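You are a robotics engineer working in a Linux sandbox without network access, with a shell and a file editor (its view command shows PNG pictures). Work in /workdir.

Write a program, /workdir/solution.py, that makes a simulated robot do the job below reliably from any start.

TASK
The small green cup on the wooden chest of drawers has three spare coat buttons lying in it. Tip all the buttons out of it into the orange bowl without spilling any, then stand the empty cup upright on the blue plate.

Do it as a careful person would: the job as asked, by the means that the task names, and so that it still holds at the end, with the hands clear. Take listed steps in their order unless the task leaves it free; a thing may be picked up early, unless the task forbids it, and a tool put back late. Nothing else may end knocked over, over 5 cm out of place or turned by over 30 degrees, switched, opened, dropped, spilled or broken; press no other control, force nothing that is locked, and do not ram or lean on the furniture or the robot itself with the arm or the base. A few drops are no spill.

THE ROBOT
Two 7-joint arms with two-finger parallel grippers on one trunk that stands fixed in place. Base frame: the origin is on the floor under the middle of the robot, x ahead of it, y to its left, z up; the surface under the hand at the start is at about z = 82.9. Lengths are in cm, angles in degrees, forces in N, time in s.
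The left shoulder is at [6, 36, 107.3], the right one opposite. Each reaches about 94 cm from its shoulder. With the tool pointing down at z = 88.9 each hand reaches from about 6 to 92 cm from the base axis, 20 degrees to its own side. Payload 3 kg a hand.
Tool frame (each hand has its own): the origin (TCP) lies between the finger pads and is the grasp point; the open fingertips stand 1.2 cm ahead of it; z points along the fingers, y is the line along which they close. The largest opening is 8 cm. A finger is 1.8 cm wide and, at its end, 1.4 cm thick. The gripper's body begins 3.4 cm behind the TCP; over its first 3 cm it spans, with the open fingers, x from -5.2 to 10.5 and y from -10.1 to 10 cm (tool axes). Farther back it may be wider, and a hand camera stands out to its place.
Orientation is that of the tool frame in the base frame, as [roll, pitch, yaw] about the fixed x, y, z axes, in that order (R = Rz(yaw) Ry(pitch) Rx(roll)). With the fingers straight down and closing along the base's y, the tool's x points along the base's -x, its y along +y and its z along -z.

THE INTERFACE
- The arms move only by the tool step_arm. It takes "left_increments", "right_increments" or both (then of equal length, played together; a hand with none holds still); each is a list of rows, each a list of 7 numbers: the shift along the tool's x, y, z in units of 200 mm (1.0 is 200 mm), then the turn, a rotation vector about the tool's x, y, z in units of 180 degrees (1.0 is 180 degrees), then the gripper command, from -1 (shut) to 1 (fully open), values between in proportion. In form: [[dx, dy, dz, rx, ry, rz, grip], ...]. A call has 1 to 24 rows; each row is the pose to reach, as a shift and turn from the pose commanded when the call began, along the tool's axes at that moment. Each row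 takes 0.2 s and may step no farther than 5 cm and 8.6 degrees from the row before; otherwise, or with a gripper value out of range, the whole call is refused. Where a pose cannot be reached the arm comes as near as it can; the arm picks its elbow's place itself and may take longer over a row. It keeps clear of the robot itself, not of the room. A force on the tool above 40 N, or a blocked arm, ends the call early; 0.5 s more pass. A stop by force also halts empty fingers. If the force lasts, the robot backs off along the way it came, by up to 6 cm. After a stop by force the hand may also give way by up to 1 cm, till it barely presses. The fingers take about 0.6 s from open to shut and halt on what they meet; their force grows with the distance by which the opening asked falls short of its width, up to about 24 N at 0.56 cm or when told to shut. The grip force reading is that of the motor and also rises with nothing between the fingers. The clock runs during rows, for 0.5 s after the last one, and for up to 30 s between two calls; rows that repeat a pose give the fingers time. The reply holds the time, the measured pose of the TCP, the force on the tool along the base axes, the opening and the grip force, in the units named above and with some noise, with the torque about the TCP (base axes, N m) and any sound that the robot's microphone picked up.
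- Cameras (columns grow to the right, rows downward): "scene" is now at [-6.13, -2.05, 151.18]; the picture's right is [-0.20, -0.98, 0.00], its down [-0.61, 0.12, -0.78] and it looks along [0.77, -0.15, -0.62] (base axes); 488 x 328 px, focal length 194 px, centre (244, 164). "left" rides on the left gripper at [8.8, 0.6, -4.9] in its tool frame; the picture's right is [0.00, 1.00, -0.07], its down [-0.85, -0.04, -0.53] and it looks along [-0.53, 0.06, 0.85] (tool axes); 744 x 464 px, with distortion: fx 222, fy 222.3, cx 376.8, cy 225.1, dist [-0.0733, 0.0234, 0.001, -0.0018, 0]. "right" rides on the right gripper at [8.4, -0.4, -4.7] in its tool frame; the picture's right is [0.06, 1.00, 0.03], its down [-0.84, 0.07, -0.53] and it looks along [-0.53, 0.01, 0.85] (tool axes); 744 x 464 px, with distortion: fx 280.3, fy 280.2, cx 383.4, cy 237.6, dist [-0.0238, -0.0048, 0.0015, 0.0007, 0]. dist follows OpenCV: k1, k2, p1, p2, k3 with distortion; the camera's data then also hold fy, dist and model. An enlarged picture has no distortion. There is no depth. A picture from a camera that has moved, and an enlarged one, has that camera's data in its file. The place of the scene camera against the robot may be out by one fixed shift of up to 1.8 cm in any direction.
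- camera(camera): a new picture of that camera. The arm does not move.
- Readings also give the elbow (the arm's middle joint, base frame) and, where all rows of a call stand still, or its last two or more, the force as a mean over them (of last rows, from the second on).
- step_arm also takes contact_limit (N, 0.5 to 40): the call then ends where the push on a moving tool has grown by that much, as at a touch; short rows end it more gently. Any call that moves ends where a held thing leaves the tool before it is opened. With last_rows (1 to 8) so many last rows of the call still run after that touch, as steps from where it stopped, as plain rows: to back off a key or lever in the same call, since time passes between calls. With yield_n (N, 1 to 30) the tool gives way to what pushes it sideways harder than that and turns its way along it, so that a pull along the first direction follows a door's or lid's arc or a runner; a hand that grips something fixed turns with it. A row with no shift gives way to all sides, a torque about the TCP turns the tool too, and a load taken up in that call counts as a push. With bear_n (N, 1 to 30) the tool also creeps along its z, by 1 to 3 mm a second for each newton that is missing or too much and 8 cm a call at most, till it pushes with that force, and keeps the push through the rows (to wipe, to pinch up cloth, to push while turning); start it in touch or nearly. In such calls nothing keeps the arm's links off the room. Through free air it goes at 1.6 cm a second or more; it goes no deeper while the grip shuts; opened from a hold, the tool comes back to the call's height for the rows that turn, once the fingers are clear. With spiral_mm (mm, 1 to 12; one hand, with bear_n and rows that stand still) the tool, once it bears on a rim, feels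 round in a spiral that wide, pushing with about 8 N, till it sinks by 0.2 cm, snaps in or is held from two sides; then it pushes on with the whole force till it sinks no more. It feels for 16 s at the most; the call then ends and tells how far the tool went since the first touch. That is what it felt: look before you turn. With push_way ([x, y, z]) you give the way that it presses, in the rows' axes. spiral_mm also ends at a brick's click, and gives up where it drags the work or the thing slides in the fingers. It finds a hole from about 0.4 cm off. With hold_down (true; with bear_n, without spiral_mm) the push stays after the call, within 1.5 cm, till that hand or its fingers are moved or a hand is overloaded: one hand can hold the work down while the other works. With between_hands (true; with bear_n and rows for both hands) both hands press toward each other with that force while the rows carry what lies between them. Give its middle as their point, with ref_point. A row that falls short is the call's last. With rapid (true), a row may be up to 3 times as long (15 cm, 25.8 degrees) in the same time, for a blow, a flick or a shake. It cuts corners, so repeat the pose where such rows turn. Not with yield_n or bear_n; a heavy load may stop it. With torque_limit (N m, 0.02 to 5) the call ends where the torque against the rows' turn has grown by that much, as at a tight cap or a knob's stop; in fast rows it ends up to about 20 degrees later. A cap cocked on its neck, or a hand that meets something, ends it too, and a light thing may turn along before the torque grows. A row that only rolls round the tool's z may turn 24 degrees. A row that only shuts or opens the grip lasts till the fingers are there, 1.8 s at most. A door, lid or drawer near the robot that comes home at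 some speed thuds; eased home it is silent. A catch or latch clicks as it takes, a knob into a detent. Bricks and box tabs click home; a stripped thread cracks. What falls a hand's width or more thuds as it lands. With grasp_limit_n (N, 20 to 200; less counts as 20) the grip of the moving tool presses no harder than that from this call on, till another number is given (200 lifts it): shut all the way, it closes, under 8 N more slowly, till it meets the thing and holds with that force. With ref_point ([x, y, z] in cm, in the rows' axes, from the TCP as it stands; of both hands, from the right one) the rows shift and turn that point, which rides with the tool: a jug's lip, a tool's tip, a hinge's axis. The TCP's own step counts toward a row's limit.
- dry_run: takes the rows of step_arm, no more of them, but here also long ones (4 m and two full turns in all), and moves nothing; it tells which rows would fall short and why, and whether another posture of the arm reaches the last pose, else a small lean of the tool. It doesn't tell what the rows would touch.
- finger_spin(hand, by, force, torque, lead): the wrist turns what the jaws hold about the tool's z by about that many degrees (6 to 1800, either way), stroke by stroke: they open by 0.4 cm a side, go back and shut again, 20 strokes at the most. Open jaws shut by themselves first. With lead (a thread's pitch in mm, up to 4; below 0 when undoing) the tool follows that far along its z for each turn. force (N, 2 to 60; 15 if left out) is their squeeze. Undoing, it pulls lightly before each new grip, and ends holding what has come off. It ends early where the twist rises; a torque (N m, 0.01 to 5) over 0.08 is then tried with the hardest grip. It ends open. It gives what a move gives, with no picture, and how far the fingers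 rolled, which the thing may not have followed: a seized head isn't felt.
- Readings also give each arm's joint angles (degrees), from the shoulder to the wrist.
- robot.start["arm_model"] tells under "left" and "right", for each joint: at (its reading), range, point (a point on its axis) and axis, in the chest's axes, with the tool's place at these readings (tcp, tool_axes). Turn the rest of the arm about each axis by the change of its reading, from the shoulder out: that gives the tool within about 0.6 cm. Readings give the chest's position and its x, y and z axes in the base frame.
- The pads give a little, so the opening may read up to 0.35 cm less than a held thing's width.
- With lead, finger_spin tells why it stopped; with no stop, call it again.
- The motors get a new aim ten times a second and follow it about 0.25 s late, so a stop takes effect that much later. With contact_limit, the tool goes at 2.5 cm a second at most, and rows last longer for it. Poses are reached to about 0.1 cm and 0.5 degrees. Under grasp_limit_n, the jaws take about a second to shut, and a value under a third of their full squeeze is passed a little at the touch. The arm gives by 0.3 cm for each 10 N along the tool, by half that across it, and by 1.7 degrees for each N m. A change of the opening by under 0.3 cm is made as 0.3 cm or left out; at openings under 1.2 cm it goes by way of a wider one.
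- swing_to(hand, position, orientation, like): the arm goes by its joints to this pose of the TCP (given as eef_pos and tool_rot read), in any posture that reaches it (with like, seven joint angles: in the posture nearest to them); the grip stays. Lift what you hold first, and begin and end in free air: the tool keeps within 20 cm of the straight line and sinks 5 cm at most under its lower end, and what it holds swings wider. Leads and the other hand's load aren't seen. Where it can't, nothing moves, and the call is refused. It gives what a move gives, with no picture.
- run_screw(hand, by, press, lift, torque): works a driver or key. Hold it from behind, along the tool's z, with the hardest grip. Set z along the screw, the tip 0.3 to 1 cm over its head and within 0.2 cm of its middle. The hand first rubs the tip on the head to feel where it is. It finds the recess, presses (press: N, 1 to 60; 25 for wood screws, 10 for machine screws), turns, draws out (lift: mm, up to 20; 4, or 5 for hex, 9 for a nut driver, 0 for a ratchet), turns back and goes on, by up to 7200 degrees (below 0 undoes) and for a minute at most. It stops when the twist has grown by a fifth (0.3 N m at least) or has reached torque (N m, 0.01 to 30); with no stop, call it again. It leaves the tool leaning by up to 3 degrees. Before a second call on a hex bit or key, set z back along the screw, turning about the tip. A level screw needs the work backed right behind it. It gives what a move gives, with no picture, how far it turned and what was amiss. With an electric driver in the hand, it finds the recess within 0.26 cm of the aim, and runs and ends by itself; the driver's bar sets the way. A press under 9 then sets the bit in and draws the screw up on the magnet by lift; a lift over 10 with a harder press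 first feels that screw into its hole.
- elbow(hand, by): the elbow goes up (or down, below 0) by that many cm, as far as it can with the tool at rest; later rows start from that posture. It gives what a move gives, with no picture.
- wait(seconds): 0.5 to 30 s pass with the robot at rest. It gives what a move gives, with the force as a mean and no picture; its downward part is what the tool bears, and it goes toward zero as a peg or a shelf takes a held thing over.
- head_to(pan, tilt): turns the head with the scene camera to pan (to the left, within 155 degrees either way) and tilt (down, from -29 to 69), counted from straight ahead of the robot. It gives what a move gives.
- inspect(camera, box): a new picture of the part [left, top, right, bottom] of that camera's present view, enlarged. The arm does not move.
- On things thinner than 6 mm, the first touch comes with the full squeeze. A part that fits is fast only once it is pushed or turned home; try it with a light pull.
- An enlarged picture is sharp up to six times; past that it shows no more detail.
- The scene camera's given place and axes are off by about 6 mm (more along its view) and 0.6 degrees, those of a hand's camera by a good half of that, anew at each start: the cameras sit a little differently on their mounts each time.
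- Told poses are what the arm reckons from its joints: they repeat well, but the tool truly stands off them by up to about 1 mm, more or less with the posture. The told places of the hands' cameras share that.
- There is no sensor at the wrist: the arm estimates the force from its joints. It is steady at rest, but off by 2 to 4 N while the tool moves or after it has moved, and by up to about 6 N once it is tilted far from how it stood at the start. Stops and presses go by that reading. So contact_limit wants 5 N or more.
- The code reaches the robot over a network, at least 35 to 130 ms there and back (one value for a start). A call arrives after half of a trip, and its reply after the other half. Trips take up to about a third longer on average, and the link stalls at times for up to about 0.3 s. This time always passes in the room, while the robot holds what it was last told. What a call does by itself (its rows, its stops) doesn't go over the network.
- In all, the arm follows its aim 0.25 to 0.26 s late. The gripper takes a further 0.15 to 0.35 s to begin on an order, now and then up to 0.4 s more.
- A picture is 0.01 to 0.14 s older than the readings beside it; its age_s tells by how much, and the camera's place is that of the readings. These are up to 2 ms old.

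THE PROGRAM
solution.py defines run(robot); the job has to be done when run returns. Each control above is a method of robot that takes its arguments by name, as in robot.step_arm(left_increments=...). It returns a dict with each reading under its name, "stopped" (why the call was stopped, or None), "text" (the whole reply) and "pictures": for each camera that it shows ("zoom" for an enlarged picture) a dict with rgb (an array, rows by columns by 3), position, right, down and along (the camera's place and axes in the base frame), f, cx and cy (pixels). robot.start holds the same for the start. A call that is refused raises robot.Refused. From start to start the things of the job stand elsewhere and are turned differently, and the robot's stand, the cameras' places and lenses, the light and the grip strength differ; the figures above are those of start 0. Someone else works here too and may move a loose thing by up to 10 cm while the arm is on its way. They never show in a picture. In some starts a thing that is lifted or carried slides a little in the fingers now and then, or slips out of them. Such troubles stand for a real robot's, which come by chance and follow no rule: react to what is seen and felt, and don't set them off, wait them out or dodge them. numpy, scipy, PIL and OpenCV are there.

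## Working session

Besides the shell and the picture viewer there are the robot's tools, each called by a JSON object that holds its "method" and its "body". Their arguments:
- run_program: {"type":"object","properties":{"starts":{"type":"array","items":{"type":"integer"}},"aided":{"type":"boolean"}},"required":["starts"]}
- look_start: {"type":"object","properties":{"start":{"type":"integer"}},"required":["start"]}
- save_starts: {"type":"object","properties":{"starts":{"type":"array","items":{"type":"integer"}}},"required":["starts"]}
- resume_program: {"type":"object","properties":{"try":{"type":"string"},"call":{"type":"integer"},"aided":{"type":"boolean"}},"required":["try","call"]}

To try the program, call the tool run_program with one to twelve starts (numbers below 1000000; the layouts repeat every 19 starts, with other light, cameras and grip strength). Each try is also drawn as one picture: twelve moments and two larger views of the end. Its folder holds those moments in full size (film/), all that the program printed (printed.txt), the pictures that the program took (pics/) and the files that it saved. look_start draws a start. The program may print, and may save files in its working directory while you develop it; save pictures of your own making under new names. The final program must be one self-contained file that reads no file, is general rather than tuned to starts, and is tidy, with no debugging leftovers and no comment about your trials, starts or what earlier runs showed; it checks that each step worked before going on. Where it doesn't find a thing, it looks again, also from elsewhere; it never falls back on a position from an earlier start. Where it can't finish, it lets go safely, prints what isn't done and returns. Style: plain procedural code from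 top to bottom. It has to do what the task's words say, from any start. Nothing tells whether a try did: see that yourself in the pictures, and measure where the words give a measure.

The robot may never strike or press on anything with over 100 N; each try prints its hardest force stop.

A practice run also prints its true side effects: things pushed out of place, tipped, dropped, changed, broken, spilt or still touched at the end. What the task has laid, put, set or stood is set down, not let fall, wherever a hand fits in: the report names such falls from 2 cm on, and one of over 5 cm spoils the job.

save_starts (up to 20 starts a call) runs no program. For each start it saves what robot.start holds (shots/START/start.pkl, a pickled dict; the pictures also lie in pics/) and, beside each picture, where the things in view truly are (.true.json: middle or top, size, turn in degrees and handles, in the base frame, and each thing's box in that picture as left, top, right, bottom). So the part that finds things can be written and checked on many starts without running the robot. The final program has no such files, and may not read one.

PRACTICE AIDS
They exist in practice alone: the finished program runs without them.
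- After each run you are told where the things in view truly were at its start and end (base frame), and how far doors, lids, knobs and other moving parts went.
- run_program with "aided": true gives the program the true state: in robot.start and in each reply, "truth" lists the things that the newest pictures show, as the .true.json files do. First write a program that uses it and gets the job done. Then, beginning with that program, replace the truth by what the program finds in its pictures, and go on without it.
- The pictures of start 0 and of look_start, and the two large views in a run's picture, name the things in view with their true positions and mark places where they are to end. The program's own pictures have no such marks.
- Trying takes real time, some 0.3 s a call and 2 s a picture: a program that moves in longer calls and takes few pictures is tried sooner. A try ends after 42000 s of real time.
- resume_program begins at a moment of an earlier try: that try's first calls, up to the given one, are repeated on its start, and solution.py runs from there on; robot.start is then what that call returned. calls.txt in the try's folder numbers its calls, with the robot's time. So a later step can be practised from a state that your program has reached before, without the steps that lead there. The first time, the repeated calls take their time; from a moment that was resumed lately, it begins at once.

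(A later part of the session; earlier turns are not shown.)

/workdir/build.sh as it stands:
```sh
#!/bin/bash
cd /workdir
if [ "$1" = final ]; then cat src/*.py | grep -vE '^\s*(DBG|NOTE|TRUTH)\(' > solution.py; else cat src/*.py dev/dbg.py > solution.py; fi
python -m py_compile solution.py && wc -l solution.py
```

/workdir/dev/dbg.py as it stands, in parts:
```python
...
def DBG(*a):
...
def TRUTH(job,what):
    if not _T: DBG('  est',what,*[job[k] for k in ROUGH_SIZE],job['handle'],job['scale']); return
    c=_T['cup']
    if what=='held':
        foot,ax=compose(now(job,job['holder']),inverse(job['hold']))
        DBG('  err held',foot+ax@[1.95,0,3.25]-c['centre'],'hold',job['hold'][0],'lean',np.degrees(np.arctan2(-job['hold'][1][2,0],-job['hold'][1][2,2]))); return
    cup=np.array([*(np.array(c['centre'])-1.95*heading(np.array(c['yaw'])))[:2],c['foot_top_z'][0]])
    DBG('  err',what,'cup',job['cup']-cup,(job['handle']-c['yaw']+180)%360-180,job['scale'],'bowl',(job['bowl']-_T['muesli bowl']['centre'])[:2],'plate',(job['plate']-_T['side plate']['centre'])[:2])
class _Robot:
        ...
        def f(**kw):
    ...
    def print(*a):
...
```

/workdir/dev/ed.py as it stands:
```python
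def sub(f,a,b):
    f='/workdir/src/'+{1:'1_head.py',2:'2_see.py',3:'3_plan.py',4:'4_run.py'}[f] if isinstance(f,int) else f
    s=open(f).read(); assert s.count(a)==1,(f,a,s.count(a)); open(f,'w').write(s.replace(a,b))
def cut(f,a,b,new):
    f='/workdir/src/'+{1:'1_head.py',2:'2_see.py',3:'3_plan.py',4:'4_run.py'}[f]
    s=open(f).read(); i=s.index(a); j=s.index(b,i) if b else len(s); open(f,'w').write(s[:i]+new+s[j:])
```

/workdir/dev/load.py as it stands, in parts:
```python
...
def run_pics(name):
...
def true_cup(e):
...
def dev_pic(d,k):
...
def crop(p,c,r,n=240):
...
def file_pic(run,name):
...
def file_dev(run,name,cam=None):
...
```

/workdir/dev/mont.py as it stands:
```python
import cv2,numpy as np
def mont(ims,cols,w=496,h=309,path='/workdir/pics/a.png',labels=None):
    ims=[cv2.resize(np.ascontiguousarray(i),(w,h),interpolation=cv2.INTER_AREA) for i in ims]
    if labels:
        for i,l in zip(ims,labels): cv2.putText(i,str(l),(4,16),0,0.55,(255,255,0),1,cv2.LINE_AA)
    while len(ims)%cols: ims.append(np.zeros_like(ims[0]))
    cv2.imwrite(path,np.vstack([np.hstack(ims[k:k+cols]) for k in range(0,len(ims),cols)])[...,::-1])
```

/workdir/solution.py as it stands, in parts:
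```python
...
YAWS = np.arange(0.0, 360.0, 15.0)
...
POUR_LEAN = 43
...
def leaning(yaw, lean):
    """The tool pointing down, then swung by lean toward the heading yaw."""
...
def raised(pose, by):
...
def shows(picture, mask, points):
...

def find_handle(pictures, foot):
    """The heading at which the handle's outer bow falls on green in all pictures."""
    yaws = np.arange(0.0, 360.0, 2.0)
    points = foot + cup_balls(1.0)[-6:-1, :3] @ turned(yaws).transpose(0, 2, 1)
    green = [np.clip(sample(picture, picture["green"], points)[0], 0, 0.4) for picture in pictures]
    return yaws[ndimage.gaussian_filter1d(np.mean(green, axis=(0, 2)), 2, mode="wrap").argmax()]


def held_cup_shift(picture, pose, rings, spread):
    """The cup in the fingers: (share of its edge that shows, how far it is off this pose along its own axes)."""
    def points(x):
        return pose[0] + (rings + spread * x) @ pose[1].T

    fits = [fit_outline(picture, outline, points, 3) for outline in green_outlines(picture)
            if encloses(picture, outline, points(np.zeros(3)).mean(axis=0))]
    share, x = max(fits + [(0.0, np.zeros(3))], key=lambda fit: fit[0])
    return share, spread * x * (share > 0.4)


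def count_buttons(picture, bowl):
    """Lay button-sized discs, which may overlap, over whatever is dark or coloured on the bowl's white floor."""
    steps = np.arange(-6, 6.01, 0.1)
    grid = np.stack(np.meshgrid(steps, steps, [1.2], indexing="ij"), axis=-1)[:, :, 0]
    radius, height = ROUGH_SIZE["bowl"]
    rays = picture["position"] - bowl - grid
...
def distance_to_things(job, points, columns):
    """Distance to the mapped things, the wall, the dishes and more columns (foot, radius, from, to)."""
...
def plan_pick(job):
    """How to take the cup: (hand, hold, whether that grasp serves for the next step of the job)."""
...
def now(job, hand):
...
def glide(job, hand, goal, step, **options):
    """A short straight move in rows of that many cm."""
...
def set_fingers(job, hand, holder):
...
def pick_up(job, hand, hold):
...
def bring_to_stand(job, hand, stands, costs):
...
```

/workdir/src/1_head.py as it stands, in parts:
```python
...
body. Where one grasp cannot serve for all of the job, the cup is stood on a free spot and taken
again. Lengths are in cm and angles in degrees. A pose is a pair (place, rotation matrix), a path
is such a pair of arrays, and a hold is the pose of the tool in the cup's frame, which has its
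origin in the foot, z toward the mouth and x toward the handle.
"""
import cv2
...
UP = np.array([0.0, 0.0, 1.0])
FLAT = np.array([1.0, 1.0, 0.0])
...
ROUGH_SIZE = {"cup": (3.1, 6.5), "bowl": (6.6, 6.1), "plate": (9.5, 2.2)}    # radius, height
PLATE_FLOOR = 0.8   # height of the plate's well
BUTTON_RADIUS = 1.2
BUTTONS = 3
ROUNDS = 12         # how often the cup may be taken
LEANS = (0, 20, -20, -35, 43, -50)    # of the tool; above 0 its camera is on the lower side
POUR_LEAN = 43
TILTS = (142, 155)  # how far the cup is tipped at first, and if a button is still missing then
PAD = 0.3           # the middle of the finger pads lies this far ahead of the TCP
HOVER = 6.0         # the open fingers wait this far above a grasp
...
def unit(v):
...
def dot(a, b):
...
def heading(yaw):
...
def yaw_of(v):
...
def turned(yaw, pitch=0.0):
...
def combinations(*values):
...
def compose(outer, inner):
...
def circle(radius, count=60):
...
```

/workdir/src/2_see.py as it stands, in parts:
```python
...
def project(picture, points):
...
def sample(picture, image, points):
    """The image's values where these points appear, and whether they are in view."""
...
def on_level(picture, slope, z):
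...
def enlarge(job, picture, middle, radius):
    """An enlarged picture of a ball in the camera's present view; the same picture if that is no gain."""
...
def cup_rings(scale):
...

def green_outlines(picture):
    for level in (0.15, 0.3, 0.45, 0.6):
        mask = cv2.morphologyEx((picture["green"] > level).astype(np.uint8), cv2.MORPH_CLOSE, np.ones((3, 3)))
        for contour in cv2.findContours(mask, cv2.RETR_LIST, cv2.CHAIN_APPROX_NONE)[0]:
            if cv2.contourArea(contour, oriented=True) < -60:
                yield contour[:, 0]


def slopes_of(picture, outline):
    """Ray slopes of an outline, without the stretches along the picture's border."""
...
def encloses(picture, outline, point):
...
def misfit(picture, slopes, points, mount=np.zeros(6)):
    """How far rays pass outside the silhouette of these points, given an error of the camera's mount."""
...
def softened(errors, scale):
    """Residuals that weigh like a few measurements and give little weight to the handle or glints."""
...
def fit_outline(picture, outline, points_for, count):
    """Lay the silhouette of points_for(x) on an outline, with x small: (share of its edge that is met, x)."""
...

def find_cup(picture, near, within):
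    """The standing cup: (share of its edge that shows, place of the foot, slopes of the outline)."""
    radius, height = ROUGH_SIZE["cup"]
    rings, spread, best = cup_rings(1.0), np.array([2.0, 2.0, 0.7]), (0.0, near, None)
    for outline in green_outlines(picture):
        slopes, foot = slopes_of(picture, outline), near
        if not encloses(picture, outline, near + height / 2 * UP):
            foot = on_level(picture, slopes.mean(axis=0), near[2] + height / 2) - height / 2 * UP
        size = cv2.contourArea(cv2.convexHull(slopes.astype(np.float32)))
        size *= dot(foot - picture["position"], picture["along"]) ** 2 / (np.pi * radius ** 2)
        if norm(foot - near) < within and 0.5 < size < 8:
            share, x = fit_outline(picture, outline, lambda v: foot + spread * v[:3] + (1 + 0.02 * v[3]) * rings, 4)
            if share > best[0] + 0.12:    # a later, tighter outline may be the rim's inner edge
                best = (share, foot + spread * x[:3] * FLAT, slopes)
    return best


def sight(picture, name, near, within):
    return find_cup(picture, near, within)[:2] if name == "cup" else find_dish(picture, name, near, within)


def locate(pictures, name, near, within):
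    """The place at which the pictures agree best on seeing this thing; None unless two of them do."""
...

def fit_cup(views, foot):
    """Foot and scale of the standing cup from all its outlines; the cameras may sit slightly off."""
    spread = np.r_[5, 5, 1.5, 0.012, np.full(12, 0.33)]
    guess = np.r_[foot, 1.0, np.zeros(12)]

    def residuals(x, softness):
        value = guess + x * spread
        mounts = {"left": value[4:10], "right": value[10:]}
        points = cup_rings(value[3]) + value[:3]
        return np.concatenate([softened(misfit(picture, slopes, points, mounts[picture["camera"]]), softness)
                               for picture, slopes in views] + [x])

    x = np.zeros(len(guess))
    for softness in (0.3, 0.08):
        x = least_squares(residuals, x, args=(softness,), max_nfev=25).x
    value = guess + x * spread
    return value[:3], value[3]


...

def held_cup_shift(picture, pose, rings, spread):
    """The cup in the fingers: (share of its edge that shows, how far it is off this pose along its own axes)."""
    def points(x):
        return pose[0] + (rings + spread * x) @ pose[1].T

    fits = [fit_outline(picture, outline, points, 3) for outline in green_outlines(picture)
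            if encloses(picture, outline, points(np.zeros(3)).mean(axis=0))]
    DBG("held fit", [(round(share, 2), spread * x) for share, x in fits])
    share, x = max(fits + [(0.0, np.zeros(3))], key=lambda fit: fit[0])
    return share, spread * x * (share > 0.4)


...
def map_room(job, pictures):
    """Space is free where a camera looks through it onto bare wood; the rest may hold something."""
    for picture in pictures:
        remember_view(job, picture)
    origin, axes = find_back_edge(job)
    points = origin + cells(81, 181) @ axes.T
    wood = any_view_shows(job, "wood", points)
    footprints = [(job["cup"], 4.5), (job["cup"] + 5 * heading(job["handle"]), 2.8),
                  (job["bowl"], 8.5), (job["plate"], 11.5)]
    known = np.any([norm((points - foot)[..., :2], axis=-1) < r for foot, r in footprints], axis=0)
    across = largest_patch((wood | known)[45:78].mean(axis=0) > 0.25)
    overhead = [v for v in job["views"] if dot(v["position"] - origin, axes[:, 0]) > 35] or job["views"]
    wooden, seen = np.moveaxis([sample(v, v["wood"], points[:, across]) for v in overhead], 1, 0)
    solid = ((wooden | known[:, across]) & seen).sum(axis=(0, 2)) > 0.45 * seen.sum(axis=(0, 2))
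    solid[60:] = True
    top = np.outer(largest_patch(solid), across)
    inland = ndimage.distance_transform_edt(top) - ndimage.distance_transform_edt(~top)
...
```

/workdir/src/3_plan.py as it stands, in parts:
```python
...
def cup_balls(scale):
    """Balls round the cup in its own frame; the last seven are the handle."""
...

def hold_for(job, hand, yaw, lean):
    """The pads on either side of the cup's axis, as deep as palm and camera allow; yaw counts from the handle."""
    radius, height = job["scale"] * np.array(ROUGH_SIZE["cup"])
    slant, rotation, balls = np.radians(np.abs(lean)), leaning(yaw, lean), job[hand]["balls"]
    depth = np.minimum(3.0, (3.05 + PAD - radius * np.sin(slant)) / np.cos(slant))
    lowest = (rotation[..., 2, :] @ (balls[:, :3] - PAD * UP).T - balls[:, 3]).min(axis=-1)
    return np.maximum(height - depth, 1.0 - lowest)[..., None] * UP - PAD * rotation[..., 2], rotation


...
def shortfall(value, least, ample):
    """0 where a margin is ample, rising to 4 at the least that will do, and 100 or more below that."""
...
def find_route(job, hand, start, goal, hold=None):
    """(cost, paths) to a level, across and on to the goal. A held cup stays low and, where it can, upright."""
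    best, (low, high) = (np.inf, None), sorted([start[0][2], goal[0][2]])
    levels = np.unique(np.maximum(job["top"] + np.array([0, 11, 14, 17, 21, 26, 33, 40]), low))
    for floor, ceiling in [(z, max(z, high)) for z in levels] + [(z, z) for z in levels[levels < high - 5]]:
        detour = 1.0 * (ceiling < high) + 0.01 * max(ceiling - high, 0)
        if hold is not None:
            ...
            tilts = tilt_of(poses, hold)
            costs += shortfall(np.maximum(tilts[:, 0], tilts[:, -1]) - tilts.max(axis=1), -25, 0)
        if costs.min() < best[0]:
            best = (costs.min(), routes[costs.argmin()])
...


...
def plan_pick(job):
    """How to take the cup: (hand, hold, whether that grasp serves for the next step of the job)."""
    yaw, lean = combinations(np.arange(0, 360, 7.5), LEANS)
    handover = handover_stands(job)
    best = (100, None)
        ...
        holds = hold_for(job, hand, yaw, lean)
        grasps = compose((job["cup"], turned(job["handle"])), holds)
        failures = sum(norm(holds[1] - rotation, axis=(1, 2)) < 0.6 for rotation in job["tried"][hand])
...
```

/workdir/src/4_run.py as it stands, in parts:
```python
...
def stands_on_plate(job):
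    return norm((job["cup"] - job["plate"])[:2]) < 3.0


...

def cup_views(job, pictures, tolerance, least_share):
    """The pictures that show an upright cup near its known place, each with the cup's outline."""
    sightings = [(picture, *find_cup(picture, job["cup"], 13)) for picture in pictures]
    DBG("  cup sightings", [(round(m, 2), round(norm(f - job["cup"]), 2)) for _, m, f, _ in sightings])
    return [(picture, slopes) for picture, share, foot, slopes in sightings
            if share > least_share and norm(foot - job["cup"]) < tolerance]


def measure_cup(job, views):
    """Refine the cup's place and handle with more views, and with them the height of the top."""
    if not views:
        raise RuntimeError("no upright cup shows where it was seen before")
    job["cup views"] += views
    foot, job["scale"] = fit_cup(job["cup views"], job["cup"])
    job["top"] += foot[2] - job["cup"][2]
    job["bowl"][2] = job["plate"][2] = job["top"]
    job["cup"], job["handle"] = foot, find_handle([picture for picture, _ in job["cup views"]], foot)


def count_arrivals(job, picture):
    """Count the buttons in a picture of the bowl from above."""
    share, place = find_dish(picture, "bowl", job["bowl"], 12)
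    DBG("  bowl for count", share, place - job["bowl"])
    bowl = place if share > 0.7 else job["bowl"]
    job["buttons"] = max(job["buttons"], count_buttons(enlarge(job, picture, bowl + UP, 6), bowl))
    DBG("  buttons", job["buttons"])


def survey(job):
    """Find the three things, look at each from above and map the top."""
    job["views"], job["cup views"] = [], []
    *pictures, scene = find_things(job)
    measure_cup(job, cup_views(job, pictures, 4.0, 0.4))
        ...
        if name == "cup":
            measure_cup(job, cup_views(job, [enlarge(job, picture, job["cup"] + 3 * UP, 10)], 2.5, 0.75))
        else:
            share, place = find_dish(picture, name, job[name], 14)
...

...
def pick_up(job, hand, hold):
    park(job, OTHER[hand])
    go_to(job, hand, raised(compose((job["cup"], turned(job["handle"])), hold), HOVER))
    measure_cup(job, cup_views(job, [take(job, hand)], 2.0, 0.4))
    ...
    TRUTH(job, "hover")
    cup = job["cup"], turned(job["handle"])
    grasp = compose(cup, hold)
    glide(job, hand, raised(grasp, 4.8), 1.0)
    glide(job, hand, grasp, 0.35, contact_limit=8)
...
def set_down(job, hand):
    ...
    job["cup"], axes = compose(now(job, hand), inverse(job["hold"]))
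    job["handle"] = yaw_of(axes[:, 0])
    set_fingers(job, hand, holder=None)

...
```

View /workdir/runs/029_start7003/film.png

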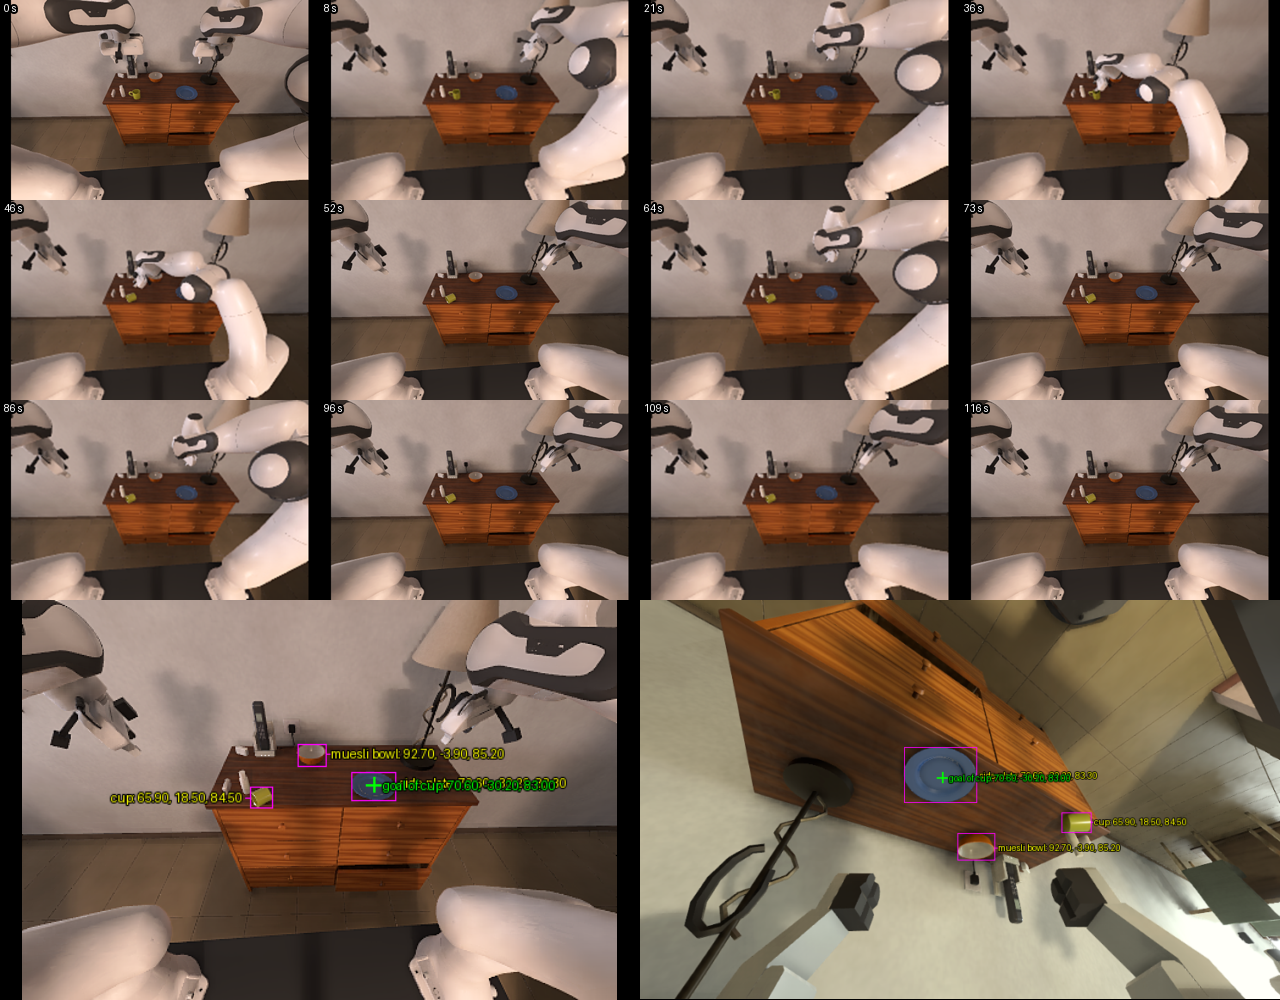

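```bash
cd /workdir && ls runs/027_start5000; for f in runs/*/log.txt; do grep -B400 "left the tool" $f | grep -E "^      t " | grep -B1 "left the tool" | cut -c1-50 | tr '\n' ' ' | sed "s|^|$(echo $f | cut -d/ -f2) |;s|$|\n|"; done; grep -l "not between" runs/*/printed.txt | wc -l; ls runs | wc -l; cd dev; python - <<'E'
from load import *
ims=[];L=[]
for n in ('039_left','040_right','057_left','058_zoom'): ims.append(file_pic('029_start7003',n)['rgb']); L.append(n)
for r in ('020_start20','027_start5000'):
    d=run_pics(r)
    ks=[k for k,e in enumerate(d['pics']) if e['truth'] and true_cup(e)[0] is None]
    print(r,ks[:10],[t for t in d['pics'][ks[1]]['truth'] if t['name'] in('cup','coat button')])
    k0=[k for k in ks if 'find_things' in d['pics'][k]['stack']][0]
    for k in (k0,k0+1,k0+5,k0+6): ims.append(d['pics'][k]['pic']['rgb']); L.append(r+' %d'%k)
mont(ims,4,440,275,labels=L)
E
```

```text
calls.txt
film
film.png
log.txt
pics
pics.pkl
printed.txt
solution.py
010_start0       t 55.3 r [75.35  6.03 90.25] w 6.32 23.5 F [       t 57.6 r [76.15  4.92 97.32] w 0.0 17.8 F [- --       t 109.7 r [75.32  6.24 90.21] w 6.29 24.4 F        t 112.1 r [76.13  5.44 97.11] w 0.0 18.8 F [ --       t 165.9 r [75.18  6.77 90.33] w 6.18 24.1 F        t 170.2 r [83.8  -6.38 97.49] w 0.0 0.2 F [- 
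011_start19       t 58.5 l [74.81  5.7  91.47] w 6.2 39.1 F [        t 61.0 l [74.61  5.55 92.73] w 0.0 30.8 F [1 
014_start3       t 116.0 r [70.61 15.88 88.87] w 6.16 43.6 F        t 118.0 r [64.33  7.97 90.09] w 2.52 5.8 F [ 
016_start404       t 38.2 l [66.44 13.26 88.57] w 6.29 19.2 F [       t 40.7 l [69.67  7.22 90.77] w 1.29 0.0 F [- 
017_start0       t 327.6 r [77.41  5.2  90.31] w 6.23 23.7 F        t 329.5 r [77.56  4.65 94.52] w 1.19 0.1 F [ 
019_start0       t 45.3 r [75.08  6.44 90.32] w 6.21 24.2 F [       t 47.1 r [75.21  6.06 97.61] w 0.0 0.1 F [ 1 
020_start20       t 81.9 r [67.13 23.57 90.84] w 6.29 23.8 F [       t 84.2 r [67.04 22.98 97.58] w 2.6 0.2 F [ 1 
021_start3       t 27.9 l [81.94 11.95 87.86] w 6.28 43.7 F [       t 29.8 l [81.95 12.   89.87] w 3.82 0.1 F [  
021_start32       t 34.7 l [79.4  33.03 88.21] w 6.25 26.3 F [       t 37.8 l [68.93 19.62 90.23] w 0.0 15.5 F [- --       t 122.7 r [65.39 17.23 90.46] w 6.36 0.1 F [       t 123.7 r [65.35 17.27 90.34] w 0.0 18.7 F [ --       t 169.6 r [65.1  17.27 90.34] w 6.25 25.5 F        t 171.5 r [65.29 16.57 96.94] w 1.02 0.0 F [ 
021_start808       t 40.1 r [73.98 18.44 94.12] w 6.2 31.4 F [        t 41.5 r [70.05 11.8  95.57] w 3.13 0.1 F [  
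027_start5000       t 31.0 l [82.1  11.95 89.12] w 6.32 26.3 F [       t 32.9 l [82.02 11.31 95.68] w 2.16 0.1 F [- 
028_start6058       t 35.5 l [86.76 34.47 88.05] w 6.12 26.7 F [       t 37.8 l [86.85 34.25 96.03] w 1.19 0.0 F [- 
14
158
020_start20 [21, 22, 23, 24, 25, 26, 27, 28, 29, 30] [{'name': 'cup', 'centre': [67.2, 33.6, 85.8], 'size': [10.1, 6.2, 6.5], 'yaw': 47.0, 'tilt': 89, 'foot_top_z': [80.8, 90.8], 'handles': [[69.6, 36.8, 84.0]]}, {'name': 'coat button', 'centre': [58.0, 30.5, 83.7], 'size': [2.4, 2.4, 0.5], 'yaw': 127.0, 'tilt': 0, 'foot_top_z': [83.5, 84.0]}, {'name': 'coat button', 'centre': [65.4, 32.5, 84.4], 'size': [2.4, 2.4, 0.5], 'yaw': 153.0, 'tilt': 169, 'foot_top_z': [83.9, 85.0]}]
027_start5000 [10, 11, 12, 13, 14, 15, 16, 17, 18, 19] [{'name': 'cup', 'centre': [78.0, 15.2, 83.9], 'size': [10.1, 6.2, 6.5], 'yaw': 48.0, 'tilt': 89, 'foot_top_z': [78.9, 88.9], 'handles': [[80.3, 18.4, 82.1]]}, {'name': 'coat button', 'centre': [74.8, 15.2, 82.5], 'size': [2.4, 2.4, 0.5], 'yaw': -174.0, 'tilt': 169, 'foot_top_z': [81.9, 83.1]}, {'name': 'coat button', 'centre': [76.9, 13.9, 82.6], 'size': [2.4, 2.4, 0.5], 'yaw': 120.0, 'tilt': 176, 'foot_top_z': [82.2, 82.9]}, {'name': 'coat button', 'centre': [78.3, 12.2, 83.2], 'size': [2.4, 2.4, 0.5], 'yaw': 28.0, 'tilt': 79, 'foot_top_z': [81.6, 84.8]}]
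```

View /workdir/pics/a.png

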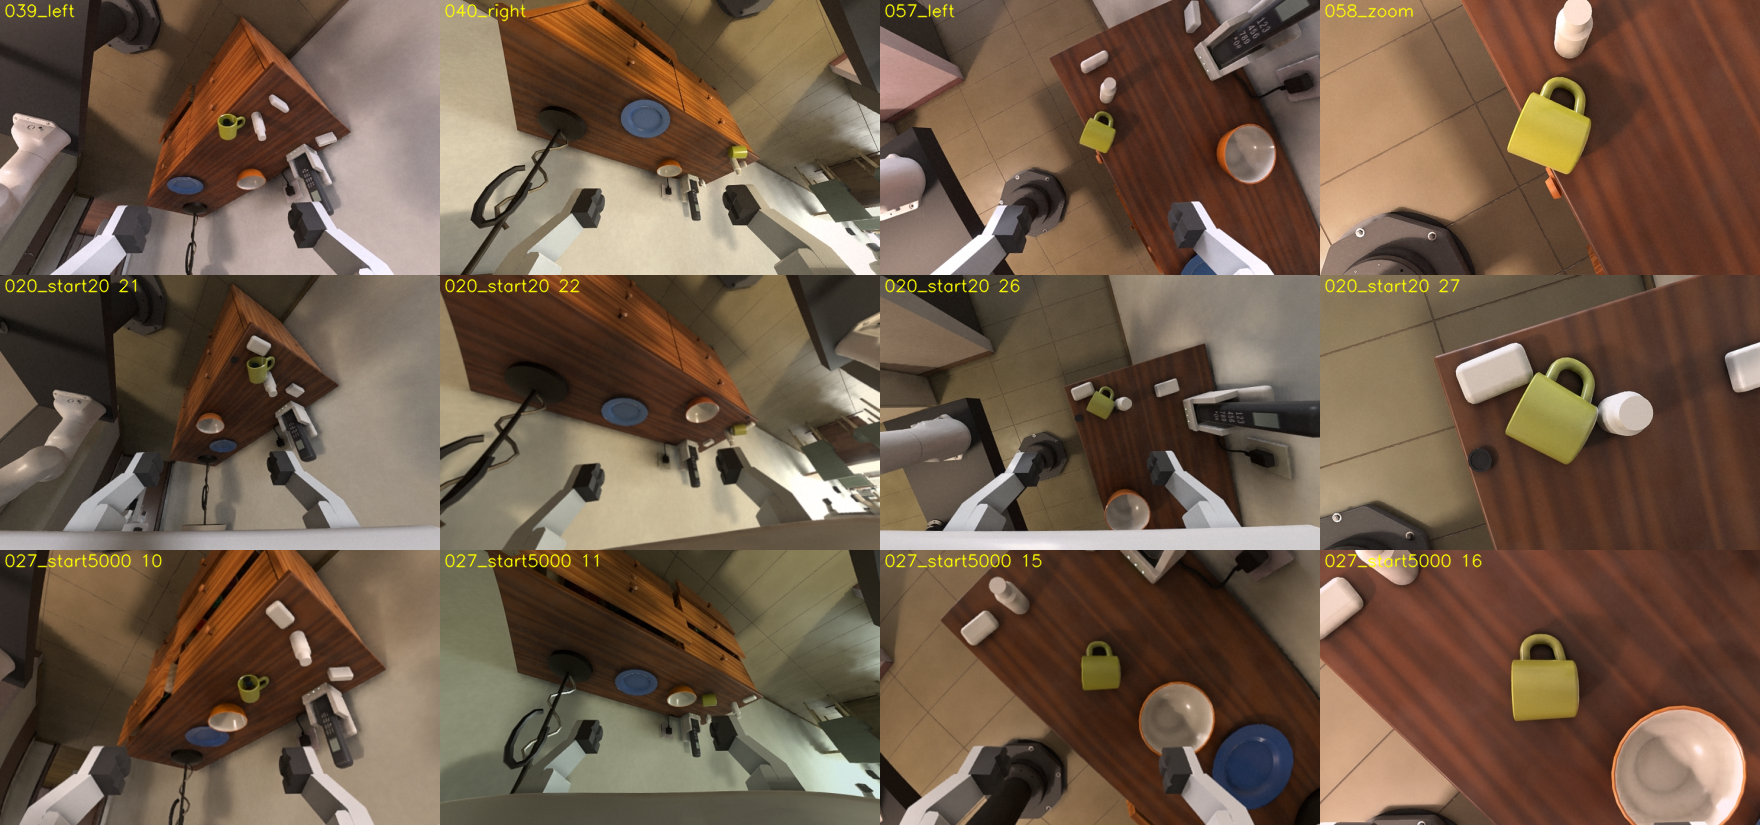

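```bash
cd /workdir && cp -r src /tmp/src_v2 && cd dev && cat fake.py && python - <<'E'
from ed import *
sub(1,"""again. Lengths are in cm and angles in degrees. A pose is a pair (place, rotation matrix), a path
is such a pair of arrays, and a hold is the pose of the tool in the cup's frame, which has its
origin in the foot, z toward the mouth and x toward the handle.
""","""again; a cup that has slipped out is found and taken again too, also if it lies on its side.

Lengths are in cm and angles in degrees. A pose is a pair (place, rotation matrix), a path is such
a pair of arrays, and a hold is the pose of the tool in the cup's frame, which has its origin in
the foot, z toward the mouth and x toward the handle.
""")
sub(1,"BUTTON_RADIUS = 1.2\n","HANDLE_DROOP = 23   # below level, when the cup lies on its side\nBUTTON_RADIUS = 1.2\n")
sub(1,"POUR_LEAN = 43\n","POUR_LEAN = 43\nRIGHTING_LEANS = (43, -62, -72)       # against the axis of a lying cup\n")
cut(2,"def green_outlines","def green_outlines",'''def cup_pose(place, handle, side):
    """The cup standing on a place (side 0), or lying on it with the mouth left (1) or right (-1) of the handle."""
    radius, height = ROUGH_SIZE["cup"]
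    axes = turned(handle, HANDLE_DROOP * abs(side)) @ Rotation.from_euler("x", -90 * side, degrees=True).as_matrix()
    return place + abs(side) * (radius * UP - height / 2 * axes[..., 2]), axes


def cup_points(place, handle, side, scale):
    foot, axes = cup_pose(place, handle, side)
    return foot + cup_rings(scale) @ axes.T


''')
cut(2,"def find_cup(","def sight(",'''def find_cup(picture, near, within, handle=0.0, side=0):
    """The cup's body: (share of its edge that shows, place, slopes of the outline, heading if it lies)."""
    radius, height = ROUGH_SIZE["cup"]
    spread, best = np.array([2.0, 2.0, 0.7]), (0.0, near, None, handle)
    for outline in green_outlines(picture):
        slopes, foot = slopes_of(picture, outline), near
        if not encloses(picture, outline, near + height / 2 * UP):
            foot = on_level(picture, slopes.mean(axis=0), near[2] + height / 2) - height / 2 * UP
        size = cv2.contourArea(cv2.convexHull(slopes.astype(np.float32)))
        size *= dot(foot - picture["position"], picture["along"]) ** 2 / (np.pi * radius ** 2)
        if norm(foot - near) < within and 0.5 < size < 8:
            share, x = fit_outline(picture, outline, lambda v: cup_points(
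                foot + spread * v[:3], handle + 20 * side * v[3], side, 1 + 0.02 * v[4]), 5)
            if share > best[0] + 0.12:    # a later, tighter outline may be the rim's inner edge
                best = (share, foot + spread * x[:3] * FLAT, slopes, handle + 20 * side * x[3])
    return best


''')
cut(2,"def fit_cup(","def held_cup_shift(",'''def fit_cup(views, place, handle, side):
    """Place, heading and scale of the cup's body from all its outlines; the cameras may sit slightly off."""
    spread = np.r_[5, 5, 1.5, 10 * side, 0.012, np.full(12, 0.33)]
    guess = np.r_[place, handle, 1.0, np.zeros(12)]

    def residuals(x, softness):
        value = guess + x * spread
        mounts = {"left": value[5:11], "right": value[11:]}
        points = cup_points(value[:3], value[3], side, value[4])
        return np.concatenate([softened(misfit(picture, slopes, points, mounts[picture["camera"]]), softness)
                               for picture, slopes in views] + [x])

    x = np.zeros(len(guess))
    for softness in (0.3, 0.08):
        x = least_squares(residuals, x, args=(softness,), max_nfev=25).x
    value = guess + x * spread
    return value[:3], value[3], value[4]


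def find_handle(pictures, place, yaws, side):
    """Of these headings, the one at which the handle's outer bow falls on green: (how green, heading)."""
    feet, axes = cup_pose(place, yaws, side)
    points = feet[:, None] + cup_balls(1.0)[-6:-1, :3] @ axes.transpose(0, 2, 1)
    green = [np.clip(sample(picture, picture["green"], points)[0], 0, 0.4) for picture in pictures]
    nearness = np.exp(-norm(heading(yaws) - heading(yaws)[:, None], axis=-1) ** 2 / 0.01)
    return max(zip(nearness @ np.mean(green, axis=(0, 2)), yaws))


def find_lying_cup(picture, near):
    """(place, handle, side) of a cup on its side, seen from above. The handle sits nearer the mouth than the foot."""
    fits = [find_cup(picture, near, 13, yaw, 1) for yaw in range(0, 180, 30)]
    _, place, _, yaw = max(fits, key=lambda fit: fit[0])
    DBG("  lying", [round(f[0], 2) for f in fits], [find_handle([picture], place, yaw + np.array([0, 180]), side) for side in (1, -1)])
    _, handle, side = max((*find_handle([picture], place, np.array([yaw, yaw + 180]), side), side) for side in (1, -1))
    return place, handle, side


''')
sub(2,'''    footprints = [(job["cup"], 4.5), (job["cup"] + 5 * heading(job["handle"]), 2.8),
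''','''    sprawl = 1.2 * abs(job["side"])
    footprints = [(job["cup"], 4.5 + sprawl), (job["cup"] + 5 * heading(job["handle"]), 2.8 + sprawl),
''')
sub(3,'''            costs += shortfall(np.maximum(tilts[:, 0], tilts[:, -1]) - tilts.max(axis=1), -25, 0)
''','''            needed = np.maximum(tilts[:, 0], tilts[:, -1])
            costs += shortfall(needed - tilts.max(axis=1), np.clip(needed - 90, -25, -2), 0)
''')
sub(3,'''    yaw, lean = combinations(np.arange(0, 360, 7.5), LEANS)
''','''    yaw, lean = combinations(np.arange(0, 360, 7.5), RIGHTING_LEANS if job["side"] else LEANS)
''')
sub(3,'''compose((job["cup"], turned(job["handle"])), holds)''','''compose(resting_pose(job), holds)''')
sub(3,'''def hold_for(job''','''def resting_pose(job):
    return cup_pose(job["cup"], job["handle"], job["side"])


def hold_for(job''')
sub(4,'''compose((job["cup"], turned(job["handle"])), hold), HOVER''','''compose(resting_pose(job), hold), HOVER''')
sub(4,'''    cup = job["cup"], turned(job["handle"])
    grasp = compose(cup, hold)
''','''    grasp = compose(resting_pose(job), hold)
''')
cut(4,"def cup_views(","def count_arrivals(",'''def cup_views(job, pictures, tolerance, least_share):
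    """The pictures that show the cup about where and how it is known to rest, each with the cup's outline."""
    sightings = [(picture, *find_cup(picture, job["cup"], 13, job["handle"], job["side"])) for picture in pictures]
    DBG("  cup sightings", [(round(m, 2), round(norm(f - job["cup"]), 2)) for _, m, f, _, _ in sightings])
    return [(picture, slopes) for picture, share, place, slopes, _ in sightings
            if share > least_share and norm(place - job["cup"]) < tolerance]


def measure_cup(job, views):
    """Refine the cup's place and handle with more views, and with them the height of the top."""
    if not views:
        raise RuntimeError("the cup does not show where it was seen before")
    job["cup views"] += views
    place, job["handle"], job["scale"] = fit_cup(job["cup views"], job["cup"], job["handle"], job["side"])
    job["top"] += place[2] - job["cup"][2]
    job["bowl"][2] = job["plate"][2] = job["top"]
    job["cup"] = place
    if not job["side"]:
        job["handle"] = find_handle([picture for picture, _ in job["cup views"]], place, np.arange(0, 360, 2), 0)[1]


def examine_cup(job, overhead, others):
    """Tell from above whether the cup stands or lies, and measure it."""
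    picture = enlarge(job, overhead, job["cup"] + 3 * UP, 10)
    if find_cup(picture, job["cup"], 13)[0] < 0.75:
        job["cup"], job["handle"], job["side"] = find_lying_cup(picture, job["cup"])
        job["cup views"] = cup_views(job, others, 4.0, 0.6)
    measure_cup(job, cup_views(job, [picture], 2.5, 0.75))


''')
sub(4,'''    job["views"], job["cup views"] = [], []
''','''    job.update({"views": [], "cup views": [], "handle": 0.0, "side": 0})
''')
sub(4,'''            measure_cup(job, cup_views(job, [enlarge(job, picture, job["cup"] + 3 * UP, 10)], 2.5, 0.75))
''','''            examine_cup(job, picture, pictures)
''')
sub(4,'''    job["handle"] = yaw_of(axes[:, 0])
''','''    job["handle"], job["side"] = yaw_of(axes[:, 0]), 0
''')
sub(4,'''    return norm((job["cup"] - job["plate"])[:2]) < 3.0
''','''    return not job["side"] and norm((job["cup"] - job["plate"])[:2]) < 3.0
''')
E
cat > t29.py <<'E'
from load import *
def test(P,z,top):
    t=time.time(); p=locate(P,'cup',np.array([70,0,top]),90); print('locate',p,[round(sight(q,'cup',p,6)[0],2) for q in P],round(time.time()-t,1))
    print(' upright',find_cup(z,p,13)[0]); t=time.time()
    r=find_lying_cup(z,p); print(r,round(time.time()-t,1),[round(find_cup(q,r[0],13,r[1],r[2])[0],2) for q in P+[z]])
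r='029_start7003'
test([file_dev(r,n) for n in('039_left','040_right','041_scene')],file_dev(r,'058_zoom','left'),82.2)
for r,k,top in(('020_start20',21,83.5),('027_start5000',10,81.6)):
    d=run_pics(r); test([dev_pic(d,k+i) for i in range(3)],dev_pic(d,k+6),top)
E
python t29.py
```

```text
_pick=pick_up
def pick_up(job,hand,hold):
    _pick(job,hand,hold)
    rng=np.random.default_rng(int(abs(job['cup'][0])*1000)); job['handovers']=0
    if abs(np.degrees(np.arcsin(-hold[1][2,0]))-POUR_LEAN)>1 and not job['poured']: return
    for name in ('bowl','plate'):
        for _ in range(200):
            p=job[name]+rng.uniform(3,10)*heading(np.array(rng.uniform(0,360))); r=ROUGH_SIZE[name][0]
            far=dict(job,**{name:job[name]+500*FLAT})
            if distance_to_edge(job,p[None])[0]>r and distance_to_things(far,p[None],[(job['cup'],6,-9,7)])[0]>r+1 and norm(p[:2])<norm(job[name][:2])+3:
                print('FAKE',name,p-job[name]); job[name]=p; break
locate [63.53 18.34 82.2 ] [0.81, 0.52, 0.75] 3.3
 upright 0.5254237288135594
  lying [0.83, 0.83, 0.83, 0.62, 0.75, 0.75] [(0.4, 37.372394566418194), (0.3913731462349583, 37.372394566418194)]
(array([64.53, 17.86, 82.2 ]), 37.372394566418194, 1) 1.3 [0.81, 1.0, 1.0, 0.83]
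locate [65.11 33.04 83.5 ] [0.74, 0.61, 0.58] 2.4
 upright 0.5552631578947368
  lying [0.52, 0.83, 0.83, 0.47, 0.64, 0.65] [(0.37868956965452166, 47.58121685472065), (0.3989735490196852, 47.58121685472065)]
(array([65.97, 32.68, 83.5 ]), 47.58121685472065, -1) 1.4 [0.78, 0.97, 1.0, 0.81]
locate [75.63 14.76 81.6 ] [0.76, 0.59, 0.71] 3.0
 upright 0.5843373493975904
  lying [0.72, 0.95, 0.95, 0.95, 0.74, 0.75] [(0.39081231045236836, 48.025410713879296), (0.29548055710760834, 48.025410713879296)]
(array([76.84, 14.35, 81.6 ]), 48.025410713879296, 1) 1.0 [0.84, 1.0, 1.0, 0.95]
```

```bash
cd /workdir/dev && cat > t30.py <<'E'
from load import *
ims=[]
def test(z,p):
    place,h,s=find_lying_cup(z,np.array(p))
    S=4; im=cv2.resize(z['rgb'],None,fx=S,fy=S,interpolation=cv2.INTER_CUBIC)
    for side,col in((1,(255,0,0)),(-1,(0,0,255))):
        f,a=cup_pose(place,h,side)
        for u in project(z,f+cup_balls(1)[-7:,:3]@a.T): cv2.circle(im,tuple(((u+.5)*S).astype(int)),4,col,-1)
        cv2.polylines(im,[cv2.convexHull(((project(z,cup_points(place,h,side,1))+.5)*S).astype(np.int32))],True,col,2)
    u=((project(z,place+3*UP+2*heading(np.array(h)))+.5)*S).astype(int)+2000; r=int(6.5*S*z['f']/dot(place+3*UP-z['position'],z['along']))
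    im=cv2.copyMakeBorder(im,2000,2000,2000,2000,0)[u[1]-r:u[1]+r,u[0]-r:u[0]+r]
    ims.append(cv2.resize(im,(500,500),interpolation=cv2.INTER_AREA))
test(file_dev('029_start7003','058_zoom','left'),[64.5,18,82.2])
test(dev_pic(run_pics('020_start20'),27),[66,32.7,83.5])
test(dev_pic(run_pics('027_start5000'),16),[76.8,14.3,81.6])
cv2.imwrite('/workdir/pics/a.png',np.hstack(ims)[...,::-1])
E
python t30.py >/dev/null
```

```text
(no output)
```

View /workdir/pics/a.png

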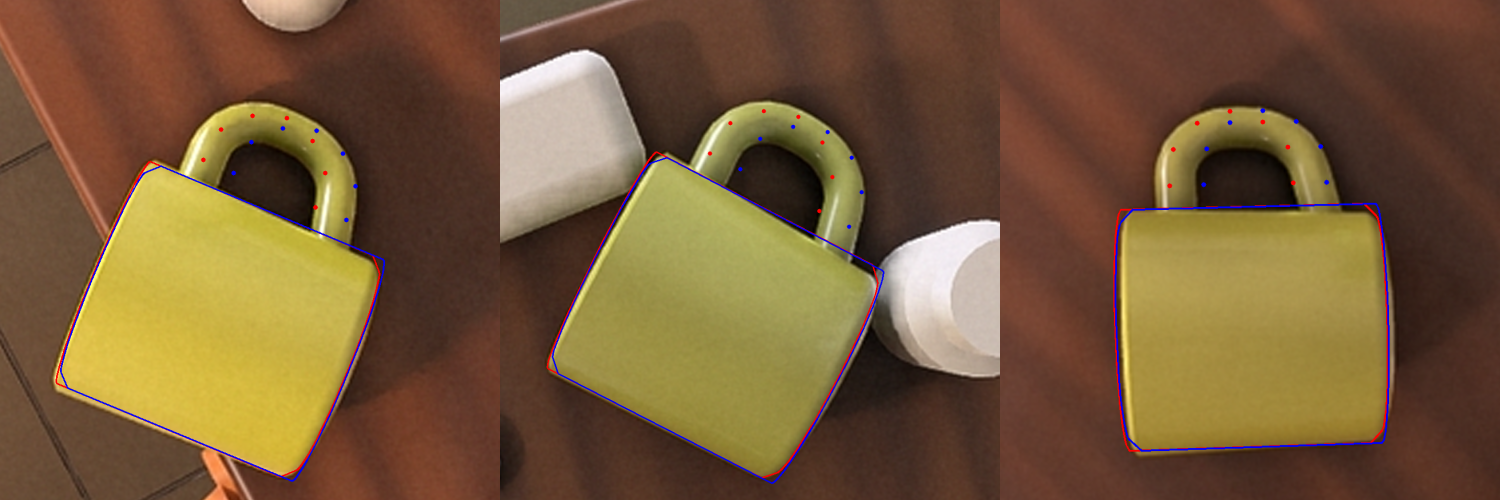

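```bash
cd /workdir/dev && cat > t30.py <<'E'
from load import *
ims=[];L=[]
def test(P,c,h):
    c=np.array(c); f,a=cup_pose(c,h,1)
    for p in P: ims.append(crop(p,c+3*UP,7,280)); L.append('%s %.2f'%(p['camera'],dot(unit(p['position']-c-3*UP),a[:,2])))
test([file_dev('029_start7003',n) for n in('039_left','040_right','041_scene','043_right','048_right')],[64.5,18,82.2],37.)
d=run_pics('020_start20');test([dev_pic(d,21+i) for i in range(5)],[66,32.7,83.5],47.)
d=run_pics('027_start5000');test([dev_pic(d,10+i) for i in range(5)],[76.8,14.3,81.6],48.)
mont(ims,5,280,280,labels=L)
E
python t30.py >/dev/null
```

```text
(no output)
```

View /workdir/pics/a.png

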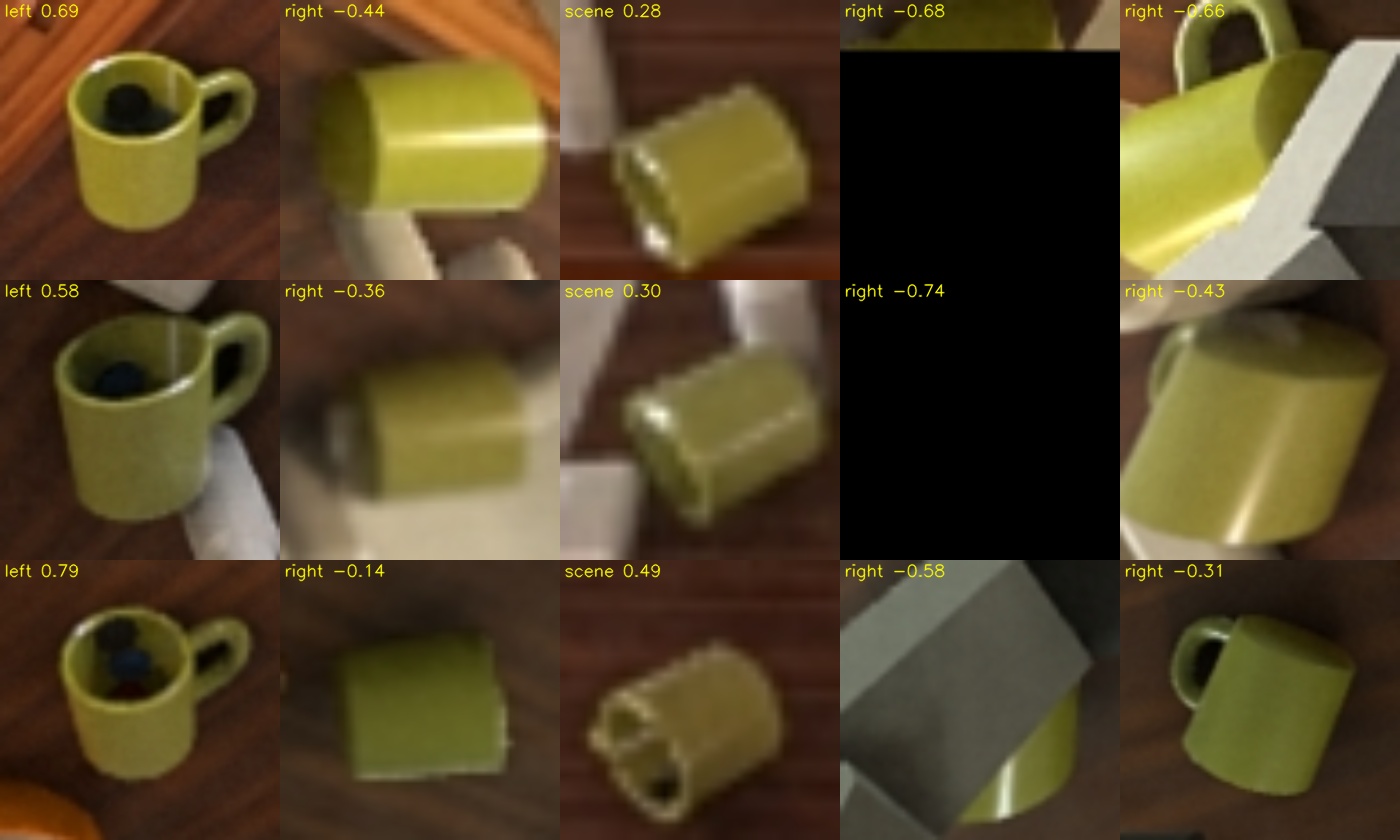

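```bash
cd /workdir/dev && python - <<'E'
from ed import *
cut(2,"def find_handle(","def held_cup_shift(",'''def find_handle(pictures, foot):
    """The heading at which a standing cup's handle falls on green in all pictures."""
    yaws = np.arange(0.0, 360.0, 2.0)
    points = foot + cup_balls(1.0)[-6:-1, :3] @ turned(yaws).transpose(0, 2, 1)
    green = [np.clip(sample(picture, picture["green"], points)[0], 0, 0.4) for picture in pictures]
    return yaws[ndimage.gaussian_filter1d(np.mean(green, axis=(0, 2)), 2, mode="wrap").argmax()]


def find_lying_cup(picture, near):
    """(place, handle, side) of a lying cup, seen from above. Its handle sits nearer the mouth than the foot."""
    fits = [find_cup(picture, near, 13, yaw, 1) for yaw in range(0, 180, 30)]
    share, place, _, yaw = max(fits, key=lambda fit: fit[0])
    out, along = combinations(np.linspace(4.6, 6.2, 17), np.linspace(-3.2, 3.2, 65))
    for handle in (yaw, yaw + 180):
        middle = place + ROUGH_SIZE["cup"][0] * UP
        points = middle + np.c_[out, along, 0 * out] @ turned(handle, HANDLE_DROOP).T
        green = shows(picture, picture["green"] > 0.15, points)
        DBG("  lying", share, handle, green.mean(), along[green].mean() if green.any() else 0)
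        if share > 0.7 and green.mean() > 0.2 and abs(along[green].mean()) > 0.08:
            return place, handle, np.sign(along[green].mean())
    raise RuntimeError("it cannot be made out how the cup stands or lies")


''')
E
python t29.py; cat > topple.py <<'E'

_handle=handle_cup
def handle_cup(job):
    if job.get('toppled'): return _handle(job)
    rng=np.random.default_rng(int(abs(job['cup'][0])*1000))
    hand,hold,direct=plan_pick(job)
    if abs(np.degrees(np.arcsin(-hold[1][2,0]))-POUR_LEAN)>1: return _handle(job)
    pick_up(job,hand,hold)
    spots=job['room']['spots']; spots=spots[(distance_to_things(job,spots,[])>8.5)]
    spots=spots[np.argsort(norm(spots-job['cup'],axis=1))[:40]]
    i,yaw=combinations(np.arange(len(spots)),YAWS)
    axes=leaning(yaw,POUR_LEAN-78.0)@hold[1].T
    low=(axes[:,2]@cup_balls(1)[:,:3].T-cup_balls(1)[:,3]).min(axis=1)
    feet=spots[i]-3.25*axes[:,:,2]*FLAT-low[:,None]*UP
    want=rng.uniform(0,360)
    assert bring_to_stand(job,hand,(feet,axes),0.08*abs((yaw-want+180)%360-180)+rng.uniform(0,2,len(i)))
    glide(job,hand,raised(now(job,hand),-4.8),0.25,contact_limit=6)
    set_fingers(job,hand,None); job['toppled']=True
    job['cup']=now(job,hand)[0]*FLAT+job['top']*UP
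    print('FAKE toppled',round(want))
E
cd ..; sed -i "s/^    c=_T\['cup'\]/    c=_T['cup']\n    if job.get('side'):\n        foot,ax=compose(now(job,job['holder']),inverse(job['hold'])) if what=='held' else resting_pose(job)\n        DBG('FAKE lying',what,foot+ax@[1.95,0,3.25]-c['centre'],'handle',job['handle'],c['yaw'],'side',job['side'],'tilt',np.degrees(np.arccos(ax[2,2])),c['tilt']); return/" dev/dbg.py; ./build.sh; cat dev/topple.py >> solution.py
```

```text
locate [63.53 18.34 82.2 ] [0.81, 0.52, 0.75] 3.2
 upright 0.5254237288135594
  lying 0.83 37.37 0.53 0.24
(array([64.53, 17.86, 82.2 ]), 37.372394566418194, 1.0) 1.3 [0.81, 1.0, 1.0, 0.83]
locate [65.11 33.04 83.5 ] [0.74, 0.61, 0.58] 2.3
 upright 0.5552631578947368
  lying 0.83 47.58 0.5 0.08
(array([65.97, 32.68, 83.5 ]), 47.58121685472065, 1.0) 1.3 [0.78, 0.99, 1.0, 0.83]
locate [75.63 14.76 81.6 ] [0.76, 0.59, 0.71] 2.9
 upright 0.5843373493975904
  lying 0.95 48.03 0.51 0.14
(array([76.84, 14.35, 81.6 ]), 48.025410713879296, 1.0) 0.9 [0.84, 1.0, 1.0, 0.95]
1316 solution.py
```

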